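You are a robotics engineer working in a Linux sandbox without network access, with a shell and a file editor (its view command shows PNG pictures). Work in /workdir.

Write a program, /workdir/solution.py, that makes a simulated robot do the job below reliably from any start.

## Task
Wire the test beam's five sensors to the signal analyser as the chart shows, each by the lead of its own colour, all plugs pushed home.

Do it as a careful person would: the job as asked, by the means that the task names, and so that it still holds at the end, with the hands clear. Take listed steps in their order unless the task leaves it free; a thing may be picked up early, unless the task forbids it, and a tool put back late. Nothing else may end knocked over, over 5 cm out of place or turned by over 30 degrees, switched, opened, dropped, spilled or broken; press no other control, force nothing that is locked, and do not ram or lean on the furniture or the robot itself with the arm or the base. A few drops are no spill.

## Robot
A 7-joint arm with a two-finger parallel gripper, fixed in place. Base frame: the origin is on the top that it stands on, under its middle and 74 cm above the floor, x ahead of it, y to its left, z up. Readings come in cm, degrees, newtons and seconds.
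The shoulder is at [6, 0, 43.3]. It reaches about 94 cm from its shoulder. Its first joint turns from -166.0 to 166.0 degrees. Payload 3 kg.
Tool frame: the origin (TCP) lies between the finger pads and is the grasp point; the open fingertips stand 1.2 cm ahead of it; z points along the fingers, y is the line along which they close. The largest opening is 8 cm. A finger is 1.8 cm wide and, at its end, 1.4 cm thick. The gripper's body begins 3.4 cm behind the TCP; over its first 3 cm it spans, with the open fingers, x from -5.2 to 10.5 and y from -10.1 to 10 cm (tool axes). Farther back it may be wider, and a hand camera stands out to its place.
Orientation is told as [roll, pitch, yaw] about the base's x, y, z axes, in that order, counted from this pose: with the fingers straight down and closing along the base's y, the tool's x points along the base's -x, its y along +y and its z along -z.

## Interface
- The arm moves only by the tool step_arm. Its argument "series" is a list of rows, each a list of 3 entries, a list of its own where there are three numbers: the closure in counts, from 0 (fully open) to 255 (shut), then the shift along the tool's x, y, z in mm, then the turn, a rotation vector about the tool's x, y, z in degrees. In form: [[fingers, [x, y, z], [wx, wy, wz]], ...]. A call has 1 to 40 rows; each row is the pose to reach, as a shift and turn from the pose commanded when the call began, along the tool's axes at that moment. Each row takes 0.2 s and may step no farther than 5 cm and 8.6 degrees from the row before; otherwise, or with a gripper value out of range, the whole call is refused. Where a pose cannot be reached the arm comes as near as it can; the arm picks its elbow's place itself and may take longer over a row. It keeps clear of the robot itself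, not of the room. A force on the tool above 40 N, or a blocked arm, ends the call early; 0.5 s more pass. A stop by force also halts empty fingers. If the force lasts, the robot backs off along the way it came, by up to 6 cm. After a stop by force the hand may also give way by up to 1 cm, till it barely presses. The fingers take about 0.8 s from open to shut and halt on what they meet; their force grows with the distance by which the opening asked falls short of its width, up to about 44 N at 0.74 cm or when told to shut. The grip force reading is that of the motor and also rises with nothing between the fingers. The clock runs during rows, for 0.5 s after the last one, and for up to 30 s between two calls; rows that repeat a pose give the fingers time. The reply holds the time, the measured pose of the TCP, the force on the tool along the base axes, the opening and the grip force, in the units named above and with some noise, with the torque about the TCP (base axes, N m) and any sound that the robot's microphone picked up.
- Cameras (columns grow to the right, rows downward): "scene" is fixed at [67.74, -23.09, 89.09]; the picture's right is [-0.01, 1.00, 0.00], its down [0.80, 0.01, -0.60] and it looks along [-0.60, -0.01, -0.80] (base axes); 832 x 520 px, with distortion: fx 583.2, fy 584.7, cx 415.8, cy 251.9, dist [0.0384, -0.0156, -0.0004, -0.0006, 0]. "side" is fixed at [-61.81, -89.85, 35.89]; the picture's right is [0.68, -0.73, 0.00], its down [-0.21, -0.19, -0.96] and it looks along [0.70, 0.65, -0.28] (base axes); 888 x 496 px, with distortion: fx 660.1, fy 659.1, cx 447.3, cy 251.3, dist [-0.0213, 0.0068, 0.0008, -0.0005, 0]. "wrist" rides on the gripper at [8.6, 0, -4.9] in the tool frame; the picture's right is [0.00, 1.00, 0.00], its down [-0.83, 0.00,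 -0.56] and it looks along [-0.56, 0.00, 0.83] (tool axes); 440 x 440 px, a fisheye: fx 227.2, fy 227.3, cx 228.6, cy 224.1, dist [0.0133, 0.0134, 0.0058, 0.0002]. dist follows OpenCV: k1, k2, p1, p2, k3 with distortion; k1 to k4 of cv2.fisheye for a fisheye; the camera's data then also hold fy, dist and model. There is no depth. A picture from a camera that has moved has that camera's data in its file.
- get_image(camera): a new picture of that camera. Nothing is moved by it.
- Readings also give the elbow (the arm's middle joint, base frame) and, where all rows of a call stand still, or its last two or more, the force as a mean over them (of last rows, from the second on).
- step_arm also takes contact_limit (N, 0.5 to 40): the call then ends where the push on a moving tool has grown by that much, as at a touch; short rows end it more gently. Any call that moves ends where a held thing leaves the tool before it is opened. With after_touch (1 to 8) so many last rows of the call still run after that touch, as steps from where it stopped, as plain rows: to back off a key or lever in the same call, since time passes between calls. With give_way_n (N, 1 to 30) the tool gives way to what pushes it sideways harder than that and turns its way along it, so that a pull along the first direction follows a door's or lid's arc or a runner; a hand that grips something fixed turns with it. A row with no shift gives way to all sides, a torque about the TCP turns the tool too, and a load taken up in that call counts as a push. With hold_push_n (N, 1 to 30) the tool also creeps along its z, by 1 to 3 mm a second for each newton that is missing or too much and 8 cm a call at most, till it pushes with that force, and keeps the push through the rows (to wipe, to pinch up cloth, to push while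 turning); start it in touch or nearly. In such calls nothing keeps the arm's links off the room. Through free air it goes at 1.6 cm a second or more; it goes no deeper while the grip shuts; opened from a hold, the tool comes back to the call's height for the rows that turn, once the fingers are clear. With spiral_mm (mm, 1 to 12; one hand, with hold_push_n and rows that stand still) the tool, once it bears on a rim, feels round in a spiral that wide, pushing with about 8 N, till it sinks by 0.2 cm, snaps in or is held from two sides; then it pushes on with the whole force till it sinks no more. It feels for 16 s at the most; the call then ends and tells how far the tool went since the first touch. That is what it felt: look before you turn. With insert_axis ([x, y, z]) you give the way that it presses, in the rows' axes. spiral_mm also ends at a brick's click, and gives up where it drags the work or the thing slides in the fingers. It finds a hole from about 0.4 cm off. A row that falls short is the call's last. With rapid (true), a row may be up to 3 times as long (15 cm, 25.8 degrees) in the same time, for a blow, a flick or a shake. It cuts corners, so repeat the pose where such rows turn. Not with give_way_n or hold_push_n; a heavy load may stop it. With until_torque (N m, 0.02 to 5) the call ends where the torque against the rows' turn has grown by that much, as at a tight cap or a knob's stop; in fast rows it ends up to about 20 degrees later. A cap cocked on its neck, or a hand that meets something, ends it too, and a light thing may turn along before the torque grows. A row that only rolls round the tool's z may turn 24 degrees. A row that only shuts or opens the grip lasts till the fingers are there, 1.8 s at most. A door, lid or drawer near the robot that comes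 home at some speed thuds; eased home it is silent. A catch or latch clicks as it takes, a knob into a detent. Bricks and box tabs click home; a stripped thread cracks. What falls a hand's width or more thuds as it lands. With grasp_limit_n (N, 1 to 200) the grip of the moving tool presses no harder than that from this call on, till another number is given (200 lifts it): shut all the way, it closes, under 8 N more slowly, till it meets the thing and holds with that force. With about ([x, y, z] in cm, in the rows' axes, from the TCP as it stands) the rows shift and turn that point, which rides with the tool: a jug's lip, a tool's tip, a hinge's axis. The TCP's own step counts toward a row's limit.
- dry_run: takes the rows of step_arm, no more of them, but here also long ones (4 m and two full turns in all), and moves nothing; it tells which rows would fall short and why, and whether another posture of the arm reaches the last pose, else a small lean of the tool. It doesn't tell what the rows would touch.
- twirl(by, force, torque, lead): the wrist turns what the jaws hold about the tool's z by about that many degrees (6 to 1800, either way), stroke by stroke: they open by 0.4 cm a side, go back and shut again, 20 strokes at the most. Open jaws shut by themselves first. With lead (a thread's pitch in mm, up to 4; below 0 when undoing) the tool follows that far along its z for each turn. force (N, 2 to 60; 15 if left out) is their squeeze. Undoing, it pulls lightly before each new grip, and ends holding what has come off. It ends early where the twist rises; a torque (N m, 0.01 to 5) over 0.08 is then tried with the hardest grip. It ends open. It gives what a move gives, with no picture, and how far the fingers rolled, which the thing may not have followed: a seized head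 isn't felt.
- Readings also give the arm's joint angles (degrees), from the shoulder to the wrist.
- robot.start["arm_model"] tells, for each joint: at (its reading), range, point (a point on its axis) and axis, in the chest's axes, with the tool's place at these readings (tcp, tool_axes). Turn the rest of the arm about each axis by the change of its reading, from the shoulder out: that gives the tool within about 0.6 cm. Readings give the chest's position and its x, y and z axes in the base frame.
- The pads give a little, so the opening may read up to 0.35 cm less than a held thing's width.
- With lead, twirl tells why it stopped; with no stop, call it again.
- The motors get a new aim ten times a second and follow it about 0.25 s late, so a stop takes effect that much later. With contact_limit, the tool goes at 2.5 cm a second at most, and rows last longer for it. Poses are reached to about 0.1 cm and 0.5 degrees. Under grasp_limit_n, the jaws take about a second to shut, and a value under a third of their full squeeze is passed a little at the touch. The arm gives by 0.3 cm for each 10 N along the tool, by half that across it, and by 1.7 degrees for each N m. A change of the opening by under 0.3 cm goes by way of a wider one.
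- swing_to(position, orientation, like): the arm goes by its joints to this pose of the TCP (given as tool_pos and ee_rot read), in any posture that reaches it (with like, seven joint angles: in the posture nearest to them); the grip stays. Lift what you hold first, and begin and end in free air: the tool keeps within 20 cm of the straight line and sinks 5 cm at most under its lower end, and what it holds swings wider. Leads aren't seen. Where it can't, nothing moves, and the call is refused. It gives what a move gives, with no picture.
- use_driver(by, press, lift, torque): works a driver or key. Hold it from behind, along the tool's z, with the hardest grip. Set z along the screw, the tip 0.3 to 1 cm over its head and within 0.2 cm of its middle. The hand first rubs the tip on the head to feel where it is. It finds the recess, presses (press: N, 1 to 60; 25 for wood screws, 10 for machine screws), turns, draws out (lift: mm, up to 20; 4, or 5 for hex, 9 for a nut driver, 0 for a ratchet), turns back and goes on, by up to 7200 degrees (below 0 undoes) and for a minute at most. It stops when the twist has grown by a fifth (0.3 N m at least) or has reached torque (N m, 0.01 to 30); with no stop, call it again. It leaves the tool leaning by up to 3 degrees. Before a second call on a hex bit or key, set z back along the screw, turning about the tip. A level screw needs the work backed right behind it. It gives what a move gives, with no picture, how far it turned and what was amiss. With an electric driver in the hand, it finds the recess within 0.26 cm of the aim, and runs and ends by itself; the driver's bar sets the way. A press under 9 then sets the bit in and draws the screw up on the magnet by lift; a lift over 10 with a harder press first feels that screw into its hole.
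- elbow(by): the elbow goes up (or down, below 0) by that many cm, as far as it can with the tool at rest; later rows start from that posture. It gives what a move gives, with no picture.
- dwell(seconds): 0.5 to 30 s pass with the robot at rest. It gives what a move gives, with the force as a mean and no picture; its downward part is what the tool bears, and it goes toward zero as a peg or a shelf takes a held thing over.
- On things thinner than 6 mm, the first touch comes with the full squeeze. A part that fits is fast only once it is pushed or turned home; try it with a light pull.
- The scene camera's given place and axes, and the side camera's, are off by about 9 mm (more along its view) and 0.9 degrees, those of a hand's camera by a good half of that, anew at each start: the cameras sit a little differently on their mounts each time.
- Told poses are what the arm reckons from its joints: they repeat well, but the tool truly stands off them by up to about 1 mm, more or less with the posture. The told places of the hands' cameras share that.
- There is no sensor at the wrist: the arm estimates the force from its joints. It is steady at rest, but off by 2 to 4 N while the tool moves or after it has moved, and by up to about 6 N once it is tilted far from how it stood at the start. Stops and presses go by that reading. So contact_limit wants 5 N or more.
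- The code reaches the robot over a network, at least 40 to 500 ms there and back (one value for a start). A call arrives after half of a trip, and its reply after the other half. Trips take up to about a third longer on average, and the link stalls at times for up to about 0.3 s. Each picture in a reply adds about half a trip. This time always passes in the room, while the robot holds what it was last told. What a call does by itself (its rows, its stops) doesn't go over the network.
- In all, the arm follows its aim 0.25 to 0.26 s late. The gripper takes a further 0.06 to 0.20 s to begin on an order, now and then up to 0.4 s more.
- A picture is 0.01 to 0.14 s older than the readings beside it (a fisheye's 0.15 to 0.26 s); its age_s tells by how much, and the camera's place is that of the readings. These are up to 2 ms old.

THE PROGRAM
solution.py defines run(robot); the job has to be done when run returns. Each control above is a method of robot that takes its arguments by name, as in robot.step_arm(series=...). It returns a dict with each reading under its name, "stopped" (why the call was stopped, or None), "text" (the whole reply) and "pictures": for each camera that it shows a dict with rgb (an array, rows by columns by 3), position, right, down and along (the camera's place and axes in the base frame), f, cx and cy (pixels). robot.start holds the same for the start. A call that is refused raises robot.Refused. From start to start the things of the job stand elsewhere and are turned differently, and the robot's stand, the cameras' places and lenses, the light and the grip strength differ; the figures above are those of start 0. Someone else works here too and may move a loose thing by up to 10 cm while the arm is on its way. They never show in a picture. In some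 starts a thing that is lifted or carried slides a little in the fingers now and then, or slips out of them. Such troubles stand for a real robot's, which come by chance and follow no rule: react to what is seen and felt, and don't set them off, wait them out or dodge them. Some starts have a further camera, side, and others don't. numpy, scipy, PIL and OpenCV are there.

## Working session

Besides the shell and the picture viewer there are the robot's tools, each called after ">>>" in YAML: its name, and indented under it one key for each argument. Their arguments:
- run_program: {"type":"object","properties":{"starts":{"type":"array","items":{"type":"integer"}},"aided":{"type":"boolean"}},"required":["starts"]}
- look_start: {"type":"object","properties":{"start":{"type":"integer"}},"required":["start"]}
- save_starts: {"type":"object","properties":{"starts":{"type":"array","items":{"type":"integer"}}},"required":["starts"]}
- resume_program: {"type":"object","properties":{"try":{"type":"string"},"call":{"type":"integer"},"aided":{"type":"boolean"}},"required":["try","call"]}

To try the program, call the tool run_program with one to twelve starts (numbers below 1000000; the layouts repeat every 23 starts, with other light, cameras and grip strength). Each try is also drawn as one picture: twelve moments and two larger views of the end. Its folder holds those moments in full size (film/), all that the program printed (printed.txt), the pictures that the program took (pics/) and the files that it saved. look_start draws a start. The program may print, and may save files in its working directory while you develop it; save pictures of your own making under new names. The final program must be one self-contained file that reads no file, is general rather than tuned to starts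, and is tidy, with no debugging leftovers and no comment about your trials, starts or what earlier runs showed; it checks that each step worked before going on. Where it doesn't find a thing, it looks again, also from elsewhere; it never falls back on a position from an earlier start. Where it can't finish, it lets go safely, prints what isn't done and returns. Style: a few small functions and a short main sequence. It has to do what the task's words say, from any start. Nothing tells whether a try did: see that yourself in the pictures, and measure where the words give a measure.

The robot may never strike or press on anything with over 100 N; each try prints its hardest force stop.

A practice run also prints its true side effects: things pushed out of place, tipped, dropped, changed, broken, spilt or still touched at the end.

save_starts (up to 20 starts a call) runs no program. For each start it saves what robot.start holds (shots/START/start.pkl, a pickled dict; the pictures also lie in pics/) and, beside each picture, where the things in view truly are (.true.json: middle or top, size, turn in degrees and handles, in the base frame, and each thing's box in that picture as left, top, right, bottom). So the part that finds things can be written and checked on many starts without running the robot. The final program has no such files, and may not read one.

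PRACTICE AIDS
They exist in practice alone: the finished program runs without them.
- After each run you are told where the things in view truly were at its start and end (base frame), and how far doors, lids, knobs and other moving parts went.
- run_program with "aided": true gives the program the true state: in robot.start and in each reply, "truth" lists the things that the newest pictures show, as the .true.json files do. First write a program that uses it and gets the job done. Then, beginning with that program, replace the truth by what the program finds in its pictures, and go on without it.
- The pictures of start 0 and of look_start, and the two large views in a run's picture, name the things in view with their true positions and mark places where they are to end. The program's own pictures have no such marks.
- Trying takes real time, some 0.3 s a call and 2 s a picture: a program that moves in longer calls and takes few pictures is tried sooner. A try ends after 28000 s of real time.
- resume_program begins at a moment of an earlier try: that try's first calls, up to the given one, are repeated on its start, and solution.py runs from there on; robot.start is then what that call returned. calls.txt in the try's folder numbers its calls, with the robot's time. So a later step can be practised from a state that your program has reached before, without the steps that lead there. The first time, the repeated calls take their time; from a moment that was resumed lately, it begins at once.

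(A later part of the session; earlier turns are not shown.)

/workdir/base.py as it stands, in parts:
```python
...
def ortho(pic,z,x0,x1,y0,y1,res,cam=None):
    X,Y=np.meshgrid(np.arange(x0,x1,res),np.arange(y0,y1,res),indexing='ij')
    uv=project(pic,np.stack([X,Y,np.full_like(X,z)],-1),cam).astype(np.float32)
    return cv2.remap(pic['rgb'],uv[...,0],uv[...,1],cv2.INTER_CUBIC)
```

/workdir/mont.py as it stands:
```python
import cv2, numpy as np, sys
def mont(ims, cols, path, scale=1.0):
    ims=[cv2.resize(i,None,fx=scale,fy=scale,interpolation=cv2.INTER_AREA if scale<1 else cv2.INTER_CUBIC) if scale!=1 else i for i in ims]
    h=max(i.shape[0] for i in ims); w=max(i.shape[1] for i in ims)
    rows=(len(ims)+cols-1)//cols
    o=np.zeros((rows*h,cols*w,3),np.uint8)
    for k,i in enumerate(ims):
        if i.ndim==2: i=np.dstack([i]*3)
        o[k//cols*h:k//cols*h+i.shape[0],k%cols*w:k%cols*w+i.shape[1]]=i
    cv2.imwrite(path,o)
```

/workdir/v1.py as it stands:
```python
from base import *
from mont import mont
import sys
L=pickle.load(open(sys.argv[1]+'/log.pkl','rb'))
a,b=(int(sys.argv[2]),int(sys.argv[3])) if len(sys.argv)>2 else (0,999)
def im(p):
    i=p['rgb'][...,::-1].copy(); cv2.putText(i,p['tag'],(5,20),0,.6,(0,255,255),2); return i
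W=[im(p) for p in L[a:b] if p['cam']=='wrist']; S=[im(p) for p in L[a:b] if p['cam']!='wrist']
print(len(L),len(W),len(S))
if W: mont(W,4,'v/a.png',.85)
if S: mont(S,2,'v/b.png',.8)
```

View /workdir/v/a.png

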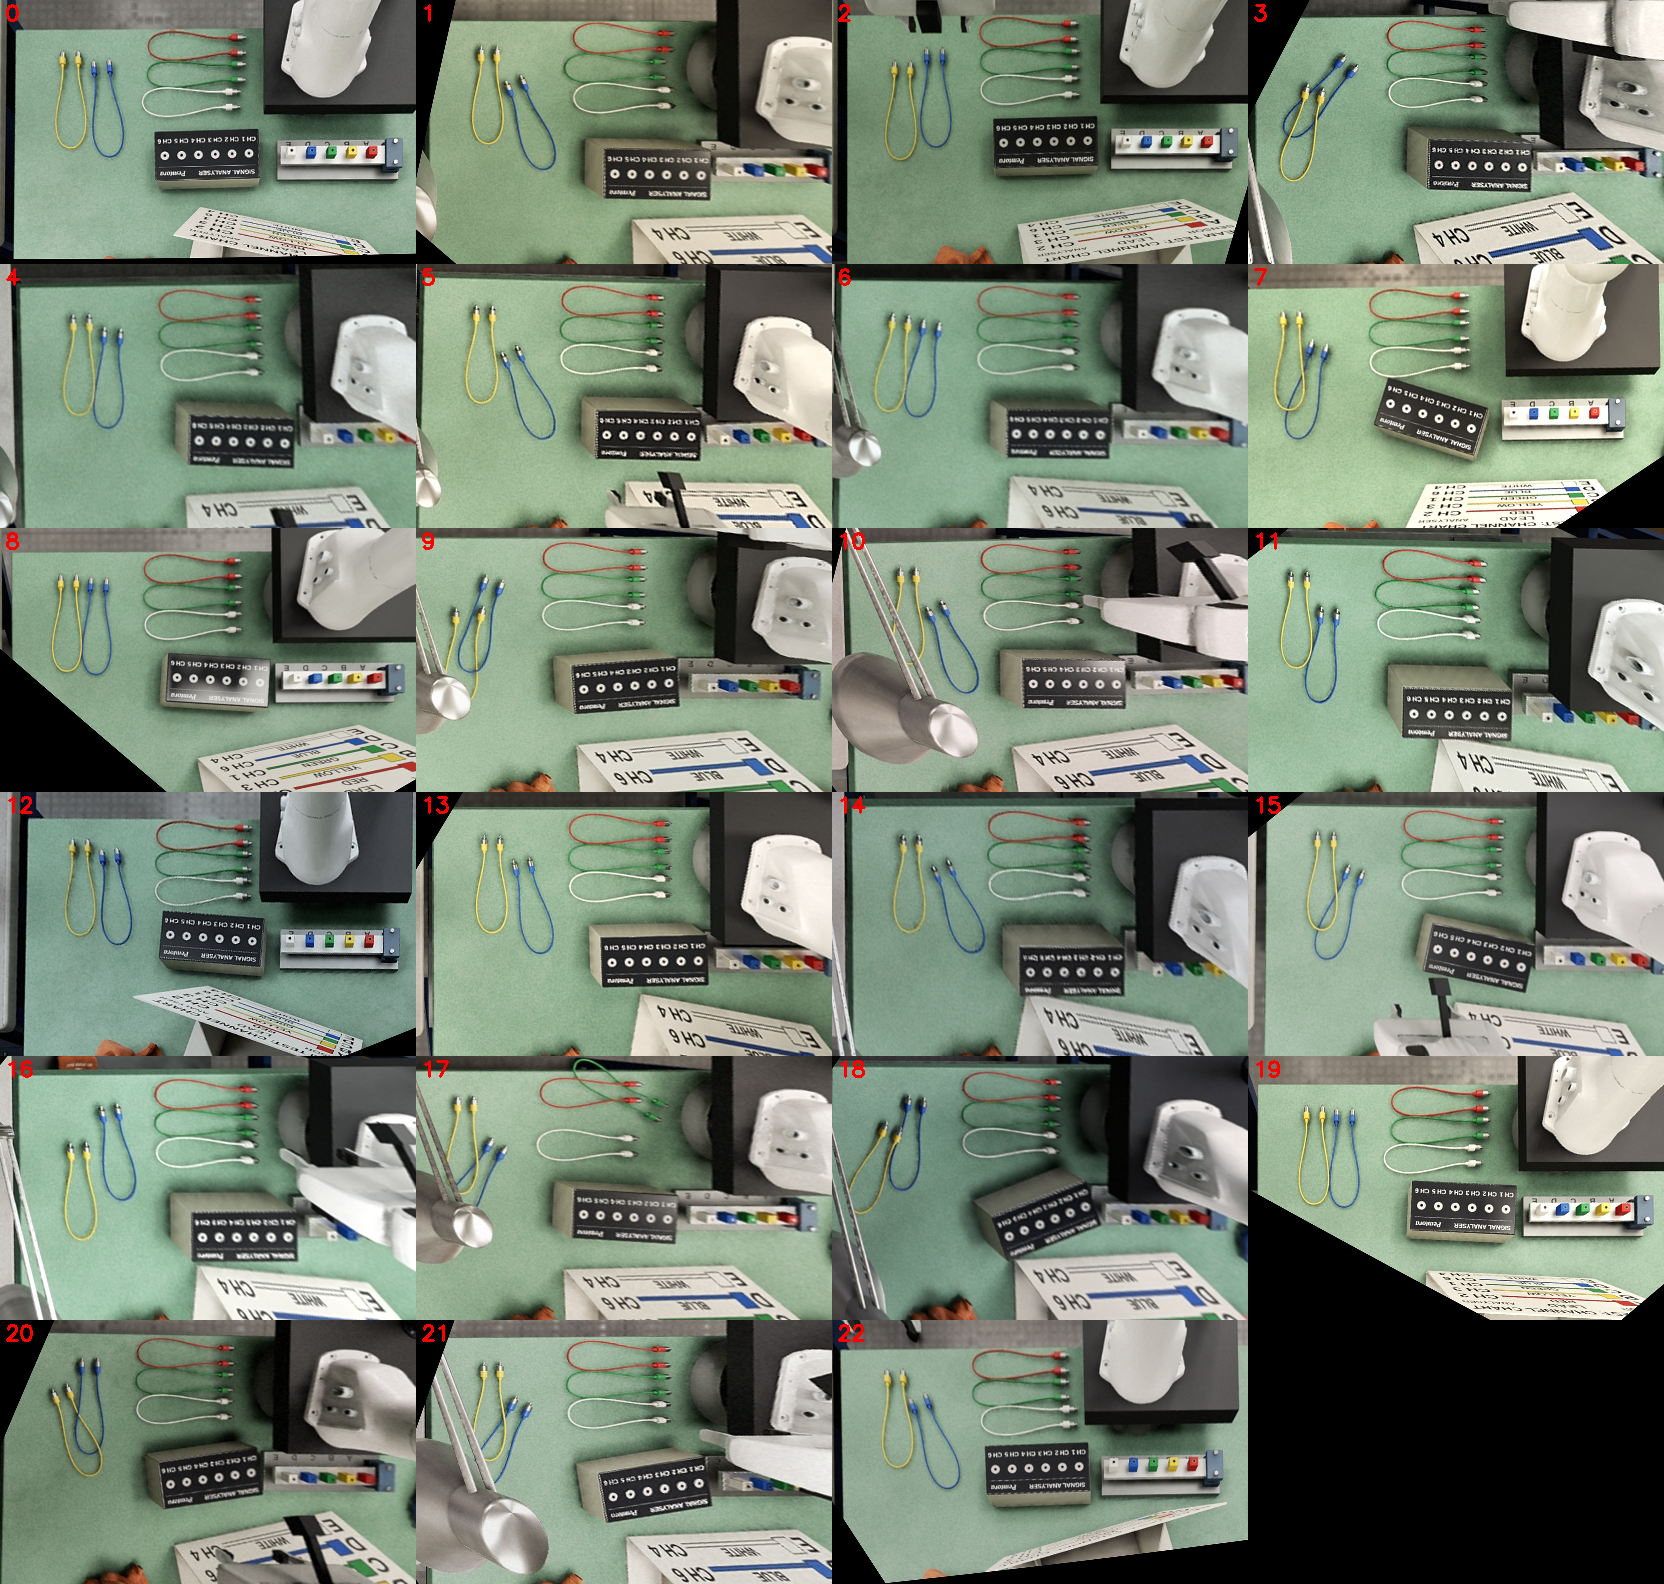

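View /workdir/v/c.png

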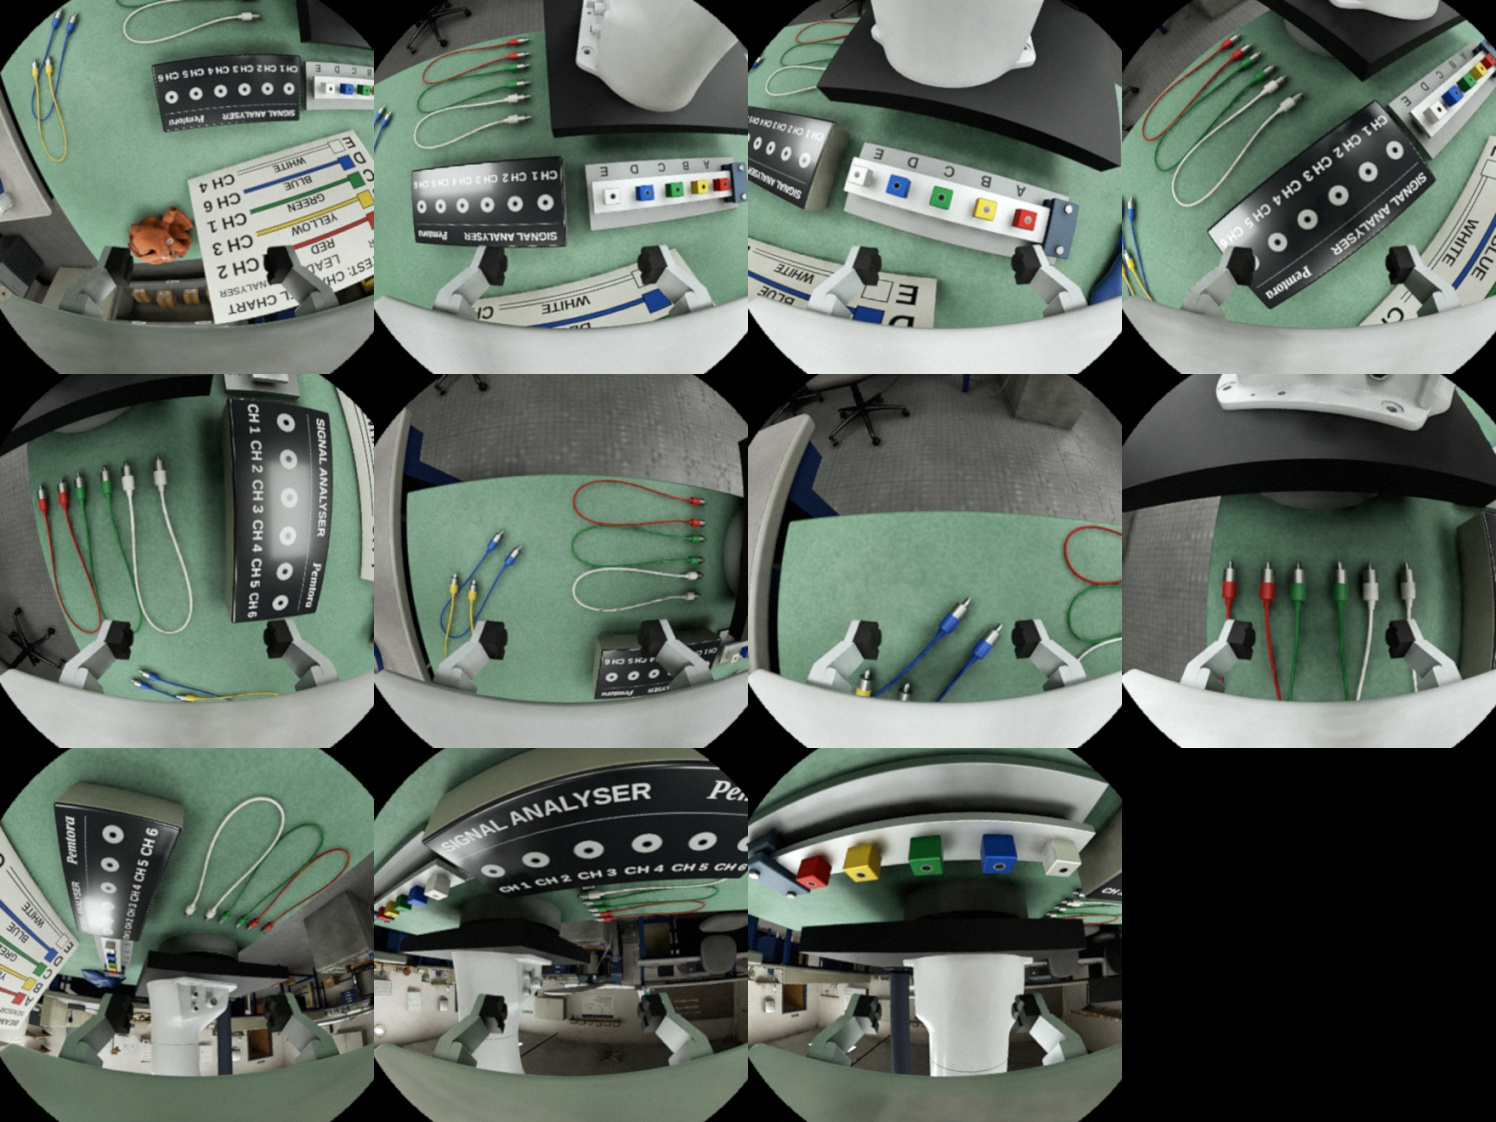

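```bash
cd /workdir && cut -c1-220 runs/007_start0/printed.txt | head -60; python -c "
import pickle,numpy as np
s=pickle.load(open('shots/0/start.pkl','rb')); print(s['arm_model']); print(s.keys())
for k in range(23):
    s=pickle.load(open(f'shots/{k}/start.pkl','rb')); print(k,s['tool_pos'],s['ee_rot'],s['joint angles'],s['chest position'],list(s['pictures']))
"; cat t2.py; python v1.py runs/007_start0
```

```text
go [  0 -40  22] err [ 0.06 -0.03 -0.01] 0.0 q [-96.1, 3.4, -1.1, 149.9, -10.4, 35.1, -28.3] F [0.1, 0.7, 0.7] None t 2.6
fingers 188 2.14 0.0
go [ -8.8 -23.8  13.6] err [-0.05  0.02 -0.02] 0.2 q [-103.4, 20.5, -9.0, 147.5, -15.9, 55.5, -8.8] F [1.2, 0.2, -2.2] None t 6.5
go [ -8.8 -20.8   4.6] err [ 0.03  0.04 -0.01] 0.4 q [-105.1, 36.5, -9.0, 145.7, -17.5, 41.5, -6.8] F [0.8, 0.2, -1.9] None t 8.1
go [ -8.8 -19.8   2.4] err [0.08 0.02 0.05] 0.2 q [-104.6, 40.6, -9.6, 145.2, -18.0, 37.8, -5.8] F [-1.9, 1.0, -2.7] None t 9.8
go [ -8.8 -19.8   2.4] err [-0.1  -0.02 -0.01] 0.1 q [-104.7, 40.7, -9.7, 145.0, -18.0, 37.8, -5.9] F [-1.2, 1.0, -3.0] None t 10.8
down [-8.87, -19.79, 2.26] [-0.46, 0.46, -2.24]
down [-8.88, -19.79, 2.13] [0.27, -0.06, -1.68]
down [-8.86, -19.79, 2.04] [0.62, 0.27, -1.5]
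down [-8.86, -19.8, 1.95] [0.01, 0.61, -1.38]
down [-8.89, -19.81, 1.84] [-0.24, 0.08, -1.41]
down [-8.88, -19.79, 1.75] [-0.57, 0.0, -2.09]
down [-8.87, -19.79, 1.64] [-0.05, 0.72, -2.17]
down [-8.86, -19.79, 1.54] [-0.19, 1.36, -2.24]
down [-8.87, -19.8, 1.51] [-0.03, 1.72, 0.39]
fingers 255 1.26 43.6
tip [1.6620478  0.04732153 2.80748247] [ 0.70707986 -0.00749244  0.70709401]
go [ -8.8 -24.8  11.6] err [ 0.04  0.05 -0.02] 0.2 q [-103.8, 24.9, -7.9, 144.8, -15.3, 54.0, -8.3] F [0.0, 0.7, -1.5] None t 24.9
go [  6 -37  17] err [-0.02  0.03  0.08] 0.5 q [-94.0, 7.1, 3.7, 161.0, -0.4, 11.6, 0.1] F [-0.9, 1.7, 0.1] None t 27.4
go [  6 -37  17] err [-0.04 -0.01 -0.06] 0.3 q [-130.4, 9.7, 37.8, 159.4, 15.2, 15.1, -112.6] F [0.3, 0.5, -1.3] None t 31.0
go [  6 -37  17] err [ 0.06 -0.02  0.01] 0.4 q [-133.1, 16.2, 41.2, 147.0, -22.1, 42.6, -172.2] F [0.0, 1.4, 0.3] None t 34.6
go [ 14 -24  17] err [-0.05  0.    0.08] 0.3 q [-111.5, 15.0, 52.1, 156.8, -45.3, 62.9, -182.2] F [-1.8, -1.0, -0.3] None t 37.5
go [ 23.8 -20.5  15.4] err [-0.    0.07 -0.04] 0.3 q [-98.1, 29.4, 53.5, 147.4, -42.8, 70.5, -168.7] F [-0.6, 2.3, 0.1] None t 39.3
go [ 23.8 -20.5   8.7] err [-0.02 -0.04  0.01] 0.3 q [-89.9, 41.3, 42.0, 142.5, -52.3, 67.4, -162.2] F [-2.9, 2.2, 0.5] None t 41.7
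go [ 23.8 -20.5   8.7] err [ 0.03 -0.05 -0.02] 0.4 q [-90.3, 41.2, 42.1, 142.6, -52.2, 66.8, -162.2] F [-1.0, 1.9, 1.8] None t 42.8
in [ 0.04 -0.05  0.14] [-0.6, 2.01, 0.84] [-0.19, -0.1, 0.28] []
in [ 0.02 -0.05  0.05] [-0.95, 3.27, 1.6] [-0.02, -0.09, 0.29] []
in [ 0.03  0.02 -0.03] [-0.68, 3.76, 1.87] [0.06, -0.18, 0.14] []
in [ 0.04  0.04 -0.07] [-0.48, 4.17, 2.94] [0.06, -0.2, 0.14] []
in [ 0.04  0.05 -0.17] [-1.27, 4.51, 4.46] [-0.07, -0.17, 0.12] []
in [ 0.05  0.04 -0.21] [-1.17, 4.54, 5.54] [-0.09, -0.2, 0.15] []
in [ 0.05  0.06 -0.31] [-0.91, 5.0, 5.87] [-0.11, -0.12, 0.27] []
in [ 0.04  0.04 -0.36] [-1.09, 4.83, 6.81] [-0.13, -0.05, 0.29] []
in [ 0.04  0.03 -0.4 ] [-1.27, 4.79, 8.11] [-0.06, 0.01, 0.22] []
in [ 0.05  0.02 -0.46] [-0.73, 5.01, 9.85] [-0.04, 0.09, 0.29] []
in [ 0.06  0.02 -0.61] [-0.49, 5.64, 9.18] [0.04, 0.12, 0.41] []
in [ 0.06  0.05 -0.75] [-1.2, 5.6, 7.85] [0.11, 0.03, 0.3] []
in [ 0.04  0.05 -0.84] [-0.75, 5.1, 7.06] [0.32, -0.01, 0.24] ['heard: snap']
in [ 0.06  0.04 -0.92] [-1.19, 4.93, 9.86] [0.34, -0.05, 0.14] []
in [ 0.06  0.03 -0.92] [-2.03, 5.51, 12.33] [0.31, -0.19, 0.14] []
in [ 0.06  0.03 -0.92] [-2.56, 5.91, 16.84] [0.31, -0.21, 0.21] []
in [ 0.05  0.04 -0.92] [-3.25, 6.2, 20.88] [0.36, -0.12, 0.16] []
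in [ 0.06  0.03 -0.92] [-3.99, 6.65, 24.91] [0.33, -0.02, 0.17] []
t: 65.4
tool_pos: [23.87, -20.46, 7.44]
ee_rot: [0.1, -45.3, 164.7]
force: [-3.9, 6.6, 24.9]
mean force: [-3.99, 6.65, 24.91]
wrist_torque: [0.33, -0.02, 0.17]
width: 1.26
grasp_force: 44.4
joint angles: [-89.4, 44.0, 40.9, 141.2, -53.9, 67.5, -160.7]
elbow: [11.69, -26.39, 61.7]
joints allow a turn about the tool's z of: [360.0, -50.0]
chest position: [-0.0, -0.0, 43.3]
chest axes: [[1.0, 0.0, 0.0002], [0.0, 1.0, -0.0002], [-0.0002, 0.0002, 1.0]]
out [ 0.05  0.03 -0.92] [-3.55, 6.21, 20.95]
out [ 0.06  0.02 -0.92] [-2.93, 5.79, 17.21]
out [ 0.07  0.02 -0.92] [-2.46, 5.46, 12.98]
out [ 0.07  0.02 -0.92] [-1.9, 5.06, 8.76]
{'at': [-115.45, 13.13, -1.1, 120.89, 0.4, 45.96, -116.85], 'range': [[-164.0, 164.0], [-99.0, 99.0], [-164.0, 164.0], [6.0, 174.0], [-164.0, 164.0], [-33.0, 179.0], [-209.0, 119.0]], 'point': [[6.0, 0.0, 0.0], [6.0, 0.0, 0.0], [2.91, -6.48, 30.78], [-0.68, -13.67, 28.9], [-15.66, -43.46, 8.15], [-15.66, -43.46, 8.15], [-19.62, -51.32, -2.55]], 'axis': [[0.0, 0.0, 1.0], [0.9029, -0.4298, 0.0], [-0.0976, -0.2052, 0.9738], [0.8947, -0.4466, -0.0044], [-0.3239, -0.642, -0.6949], [0.8926, -0.4509, 0.0006], [0.0003, -0.0006, -1.0]], 'slides': [False, False, False, False, False, False, False], 'tcp': [-19.62, -51.33, -12.55], 'tool_axes': [[-1.0, -0.0008, -0.0003], [-0.0008, 1.0, -0.0006], [0.0003, -0.0006, -1.0]]}
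dict_keys(['stopped', 'text', 't', 'tool_pos', 'ee_rot', 'force', 'wrist_torque', 'width', 'grasp_force', 'joint angles', 'elbow', 'chest position', 'chest axes', 'pictures', 'arm_model'])
0 [-19.64, -51.32, 30.75] [0.0, 0.0, 0.0] [-115.5, 13.1, -1.1, 120.9, 0.4, 46.0, -116.9] [0.01, -0.01, 43.3] ['scene', 'wrist', 'side']
1 [33.15, -37.59, 28.9] [0.0, 0.0, 0.0] [-53.1, -1.1, -1.0, 143.6, 0.0, 37.5, -54.1] [-0.01, -0.01, 43.3] ['scene', 'wrist', 'side']
2 [14.91, -46.22, 30.52] [0.0, 0.0, 0.0] [-77.9, -2.0, -1.1, 141.7, -0.1, 40.3, -79.0] [-0.01, 0.01, 43.3] ['scene', 'wrist', 'side']
3 [-18.43, -43.92, 25.81] [0.0, 0.0, -0.1] [-117.8, 8.4, -1.3, 136.8, 0.3, 34.8, -119.3] [-0.0, -0.01, 43.3] ['scene', 'wrist', 'side']
4 [23.5, -41.36, 27.93] [0.0, 0.0, 0.0] [-66.3, -2.0, -0.7, 146.6, -0.1, 35.4, -67.0] [-0.01, -0.0, 43.3] ['scene', 'wrist', 'side']
5 [19.8, -44.26, 26.11] [0.0, 0.0, -0.1] [-72.0, 2.6, -0.6, 144.3, 0.1, 33.1, -72.6] [0.0, -0.0, 43.3] ['scene', 'wrist', 'side']
6 [26.22, -38.59, 36.13] [0.0, 0.1, 0.0] [-62.1, -13.8, -0.2, 145.1, -0.1, 48.7, -62.2] [-0.0, 0.01, 43.31] ['scene', 'wrist', 'side']
7 [1.13, -47.94, 26.85] [-0.1, 0.0, 0.0] [-94.4, 4.2, -1.3, 140.7, 0.2, 35.1, -95.9] [0.0, 0.02, 43.32] ['scene', 'wrist', 'side']
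8 [-5.52, -47.85, 30.61] [0.0, 0.0, -0.1] [-101.9, 1.1, -1.6, 137.6, 0.0, 41.3, -103.5] [-0.01, -0.0, 43.3] ['scene', 'wrist', 'side']
9 [-21.29, -50.92, 32.08] [0.0, 0.0, 0.0] [-117.7, 12.5, -0.5, 119.5, 0.1, 48.0, -118.2] [0.0, 0.0, 43.3] ['scene', 'wrist', 'side']
10 [-5.5, -48.39, 28.24] [0.0, 0.0, -0.1] [-101.3, 4.6, -2.0, 137.4, 0.2, 38.0, -103.5] [0.02, -0.02, 43.31] ['scene', 'wrist', 'side']
11 [17.91, -48.63, 33.14] [0.1, 0.0, -0.1] [-74.4, -0.2, -1.8, 134.8, 0.0, 45.5, -76.2] [0.01, -0.0, 43.3] ['scene', 'wrist', 'side']
12 [-17.53, -37.35, 30.05] [0.0, 0.0, 0.0] [-122.2, -6.0, 0.0, 147.3, 0.0, 38.6, -122.2] [-0.01, 0.02, 43.29] ['scene', 'wrist', 'side']
13 [29.56, -30.25, 33.9] [0.1, 0.0, 0.0] [-51.7, -20.8, -0.4, 155.5, -0.2, 45.4, -51.9] [-0.0, -0.01, 43.31] ['scene', 'wrist', 'side']
14 [14.79, -52.59, 35.7] [0.0, 0.0, -0.1] [-78.3, 2.6, -2.2, 127.0, 0.1, 50.4, -80.5] [0.0, 0.0, 43.3] ['scene', 'wrist', 'side']
15 [19.74, -47.01, 27.13] [0.0, 0.0, 0.0] [-73.0, 5.0, -0.7, 139.0, 0.1, 35.9, -73.8] [-0.0, 0.0, 43.31] ['scene', 'wrist', 'side']
16 [-15.12, -42.28, 28.12] [0.1, 0.0, -0.1] [-116.4, 1.3, -0.2, 142.1, 0.0, 36.7, -116.5] [-0.01, -0.01, 43.31] ['scene', 'wrist', 'side']
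17 [36.05, -32.45, 30.03] [0.0, 0.0, 0.0] [-45.5, -5.8, -1.7, 147.2, -0.3, 38.7, -47.0] [0.0, 0.0, 43.31] ['scene', 'wrist', 'side']
18 [25.51, -38.35, 29.45] [0.1, 0.1, 0.0] [-62.4, -6.9, -0.7, 149.5, -0.2, 37.5, -62.9] [-0.01, 0.02, 43.28] ['scene', 'wrist', 'side']
19 [-4.85, -43.0, 25.94] [0.0, 0.0, 0.0] [-102.6, 0.0, -1.6, 148.1, 0.0, 31.8, -104.1] [0.0, 0.01, 43.3] ['scene', 'wrist', 'side']
20 [23.47, -42.77, 32.03] [0.0, 0.0, 0.0] [-67.7, -5.1, -0.1, 142.7, 0.0, 42.4, -67.8] [0.01, -0.0, 43.29] ['scene', 'wrist', 'side']
21 [1.95, -45.03, 27.88] [0.0, 0.0, 0.0] [-94.3, -1.5, -0.8, 146.1, 0.0, 35.4, -95.1] [-0.0, 0.01, 43.31] ['scene', 'wrist', 'side']
22 [18.33, -44.2, 29.36] [0.0, 0.0, 0.0] [-74.1, -2.4, -0.3, 144.3, 0.0, 38.0, -74.4] [-0.0, 0.0, 43.3] ['scene', 'wrist', 'side']
from base import *
d=pickle.load(open(f'shots/0/start.pkl','rb')); K=Kin(d)
rng=np.random.default_rng(0)
def seg(a,b,r,n=4): return [(a+(b-a)*t,r) for t in np.linspace(0,1,n)]
def spheres(q):
    p,R,P,A=K.fk(q); z=R[:,2]; w=P[4]; f=A[4]; s=A[5]
    S=seg(P[3]-6*A[3],P[3]+6*A[3],6,3)+seg(w-31*f,w-21*f,6,3)+seg(w-20*f+8*s,w-4*f+8*s,3,5)+seg(w-3*s,w+7*s,5.2,3)+seg(p-24*z,p-12*z,4.5)
    for y in (-8,-4,0,4,8): S+=[(p+R@[0,y,-5.7],2.4),(p+R@[0,y,-9],2.8)]
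    S+=[(p+R@[9,0,-6.2],2)]
    return np.array([a for a,b in S]),np.array([b for a,b in S])
def box(C,lo,hi): return np.linalg.norm(np.maximum(0,np.maximum(lo-C,C-hi)),axis=1)
def clear(q):
    C,r=spheres(q)
    pl=(box(C,np.array([-18.5,-13.7,7]),np.array([15,20.5,10]))-r).min()
    base=(box(C[6:],np.array([6,0,10]),np.array([6,0,43]))-7-r[6:]).min()
    n=np.array([-.866,0,.5]); u=np.array([.5,0,.866]); L=np.column_stack([u,[0,1,0],n])
    ch=(box((C-[36,-14,0])@L,np.array([0,-21,-5]),np.array([30.5,21,0]))-r).min()
    return pl,base,ch,(C[:,2]-r).min()
for y in [-36,-24,-16,-8,2,14]:
  for az in [-90,-60,-45,-30,-15,0,15,30,45,60,180,210,240]:
    best=[]
    for k in range(14):
        q0=np.radians([np.degrees(np.arctan2(y,25))+rng.uniform(-60,60),rng.uniform(0,60),rng.uniform(-60,60),150,rng.uniform(-90,90),rng.uniform(30,100),rng.uniform(-200,110)])
        q,ok=K.ik(np.array([22.5,y,7.7]),frame(az,-45),q0,40)
        if ok:
            c=clear(q); m=np.degrees(np.minimum(q-K.lim[:,0],K.lim[:,1]-q).min())
            best.append((min(min(c),3)+min(m,10)*.1,np.round(c,1),np.degrees(q).round()))
    if best:
        b=max(best,key=lambda b:b[0])
        if b[1].min()>-.5: print(y,az,len(best),b[1],b[2])
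15 9 6
```

```bash
cd /workdir && cat > m2.py <<'E'
from base import *
from mont import mont
ims=[]
for s in [1,3,7,8,17,18]:
    L=pickle.load(open(f'runs/008_start{s}/log.pkl','rb'))
    dy=-5 if s in (7,17) else 0
    for k in (2,10):
        o=ortho(L[k],5.6,20.3,24.7,-9+dy,16+dy,.03)[...,::-1].copy(); ims.append(o)
mont(ims,2,'v/a.png')
E
python m2.py
```

```text
(no output)
```

View /workdir/v/a.png

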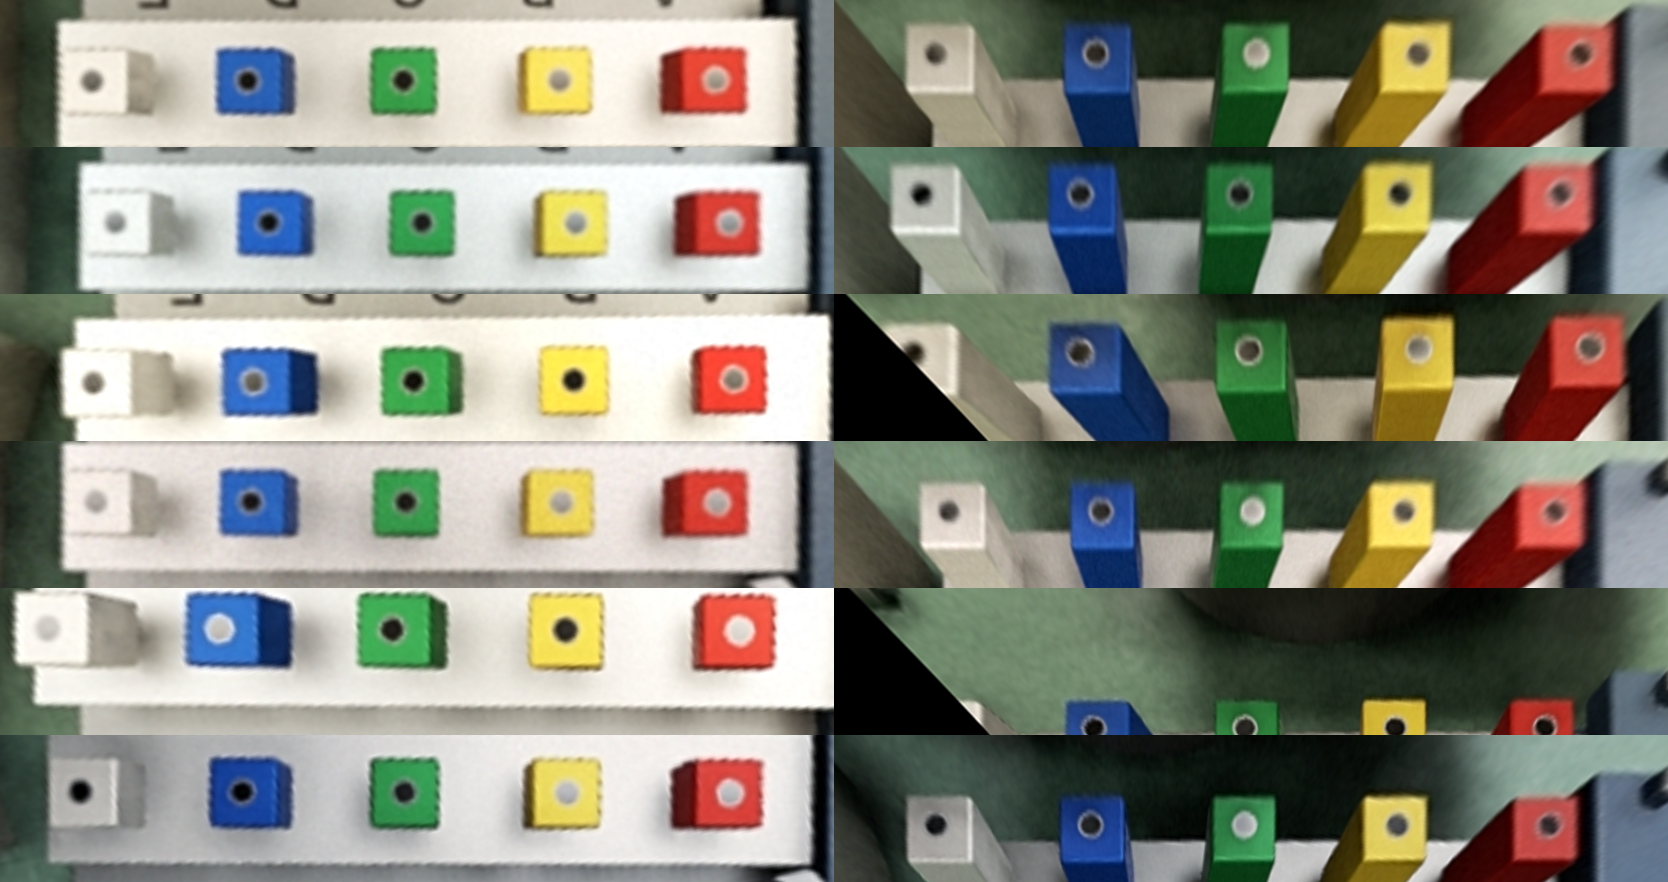

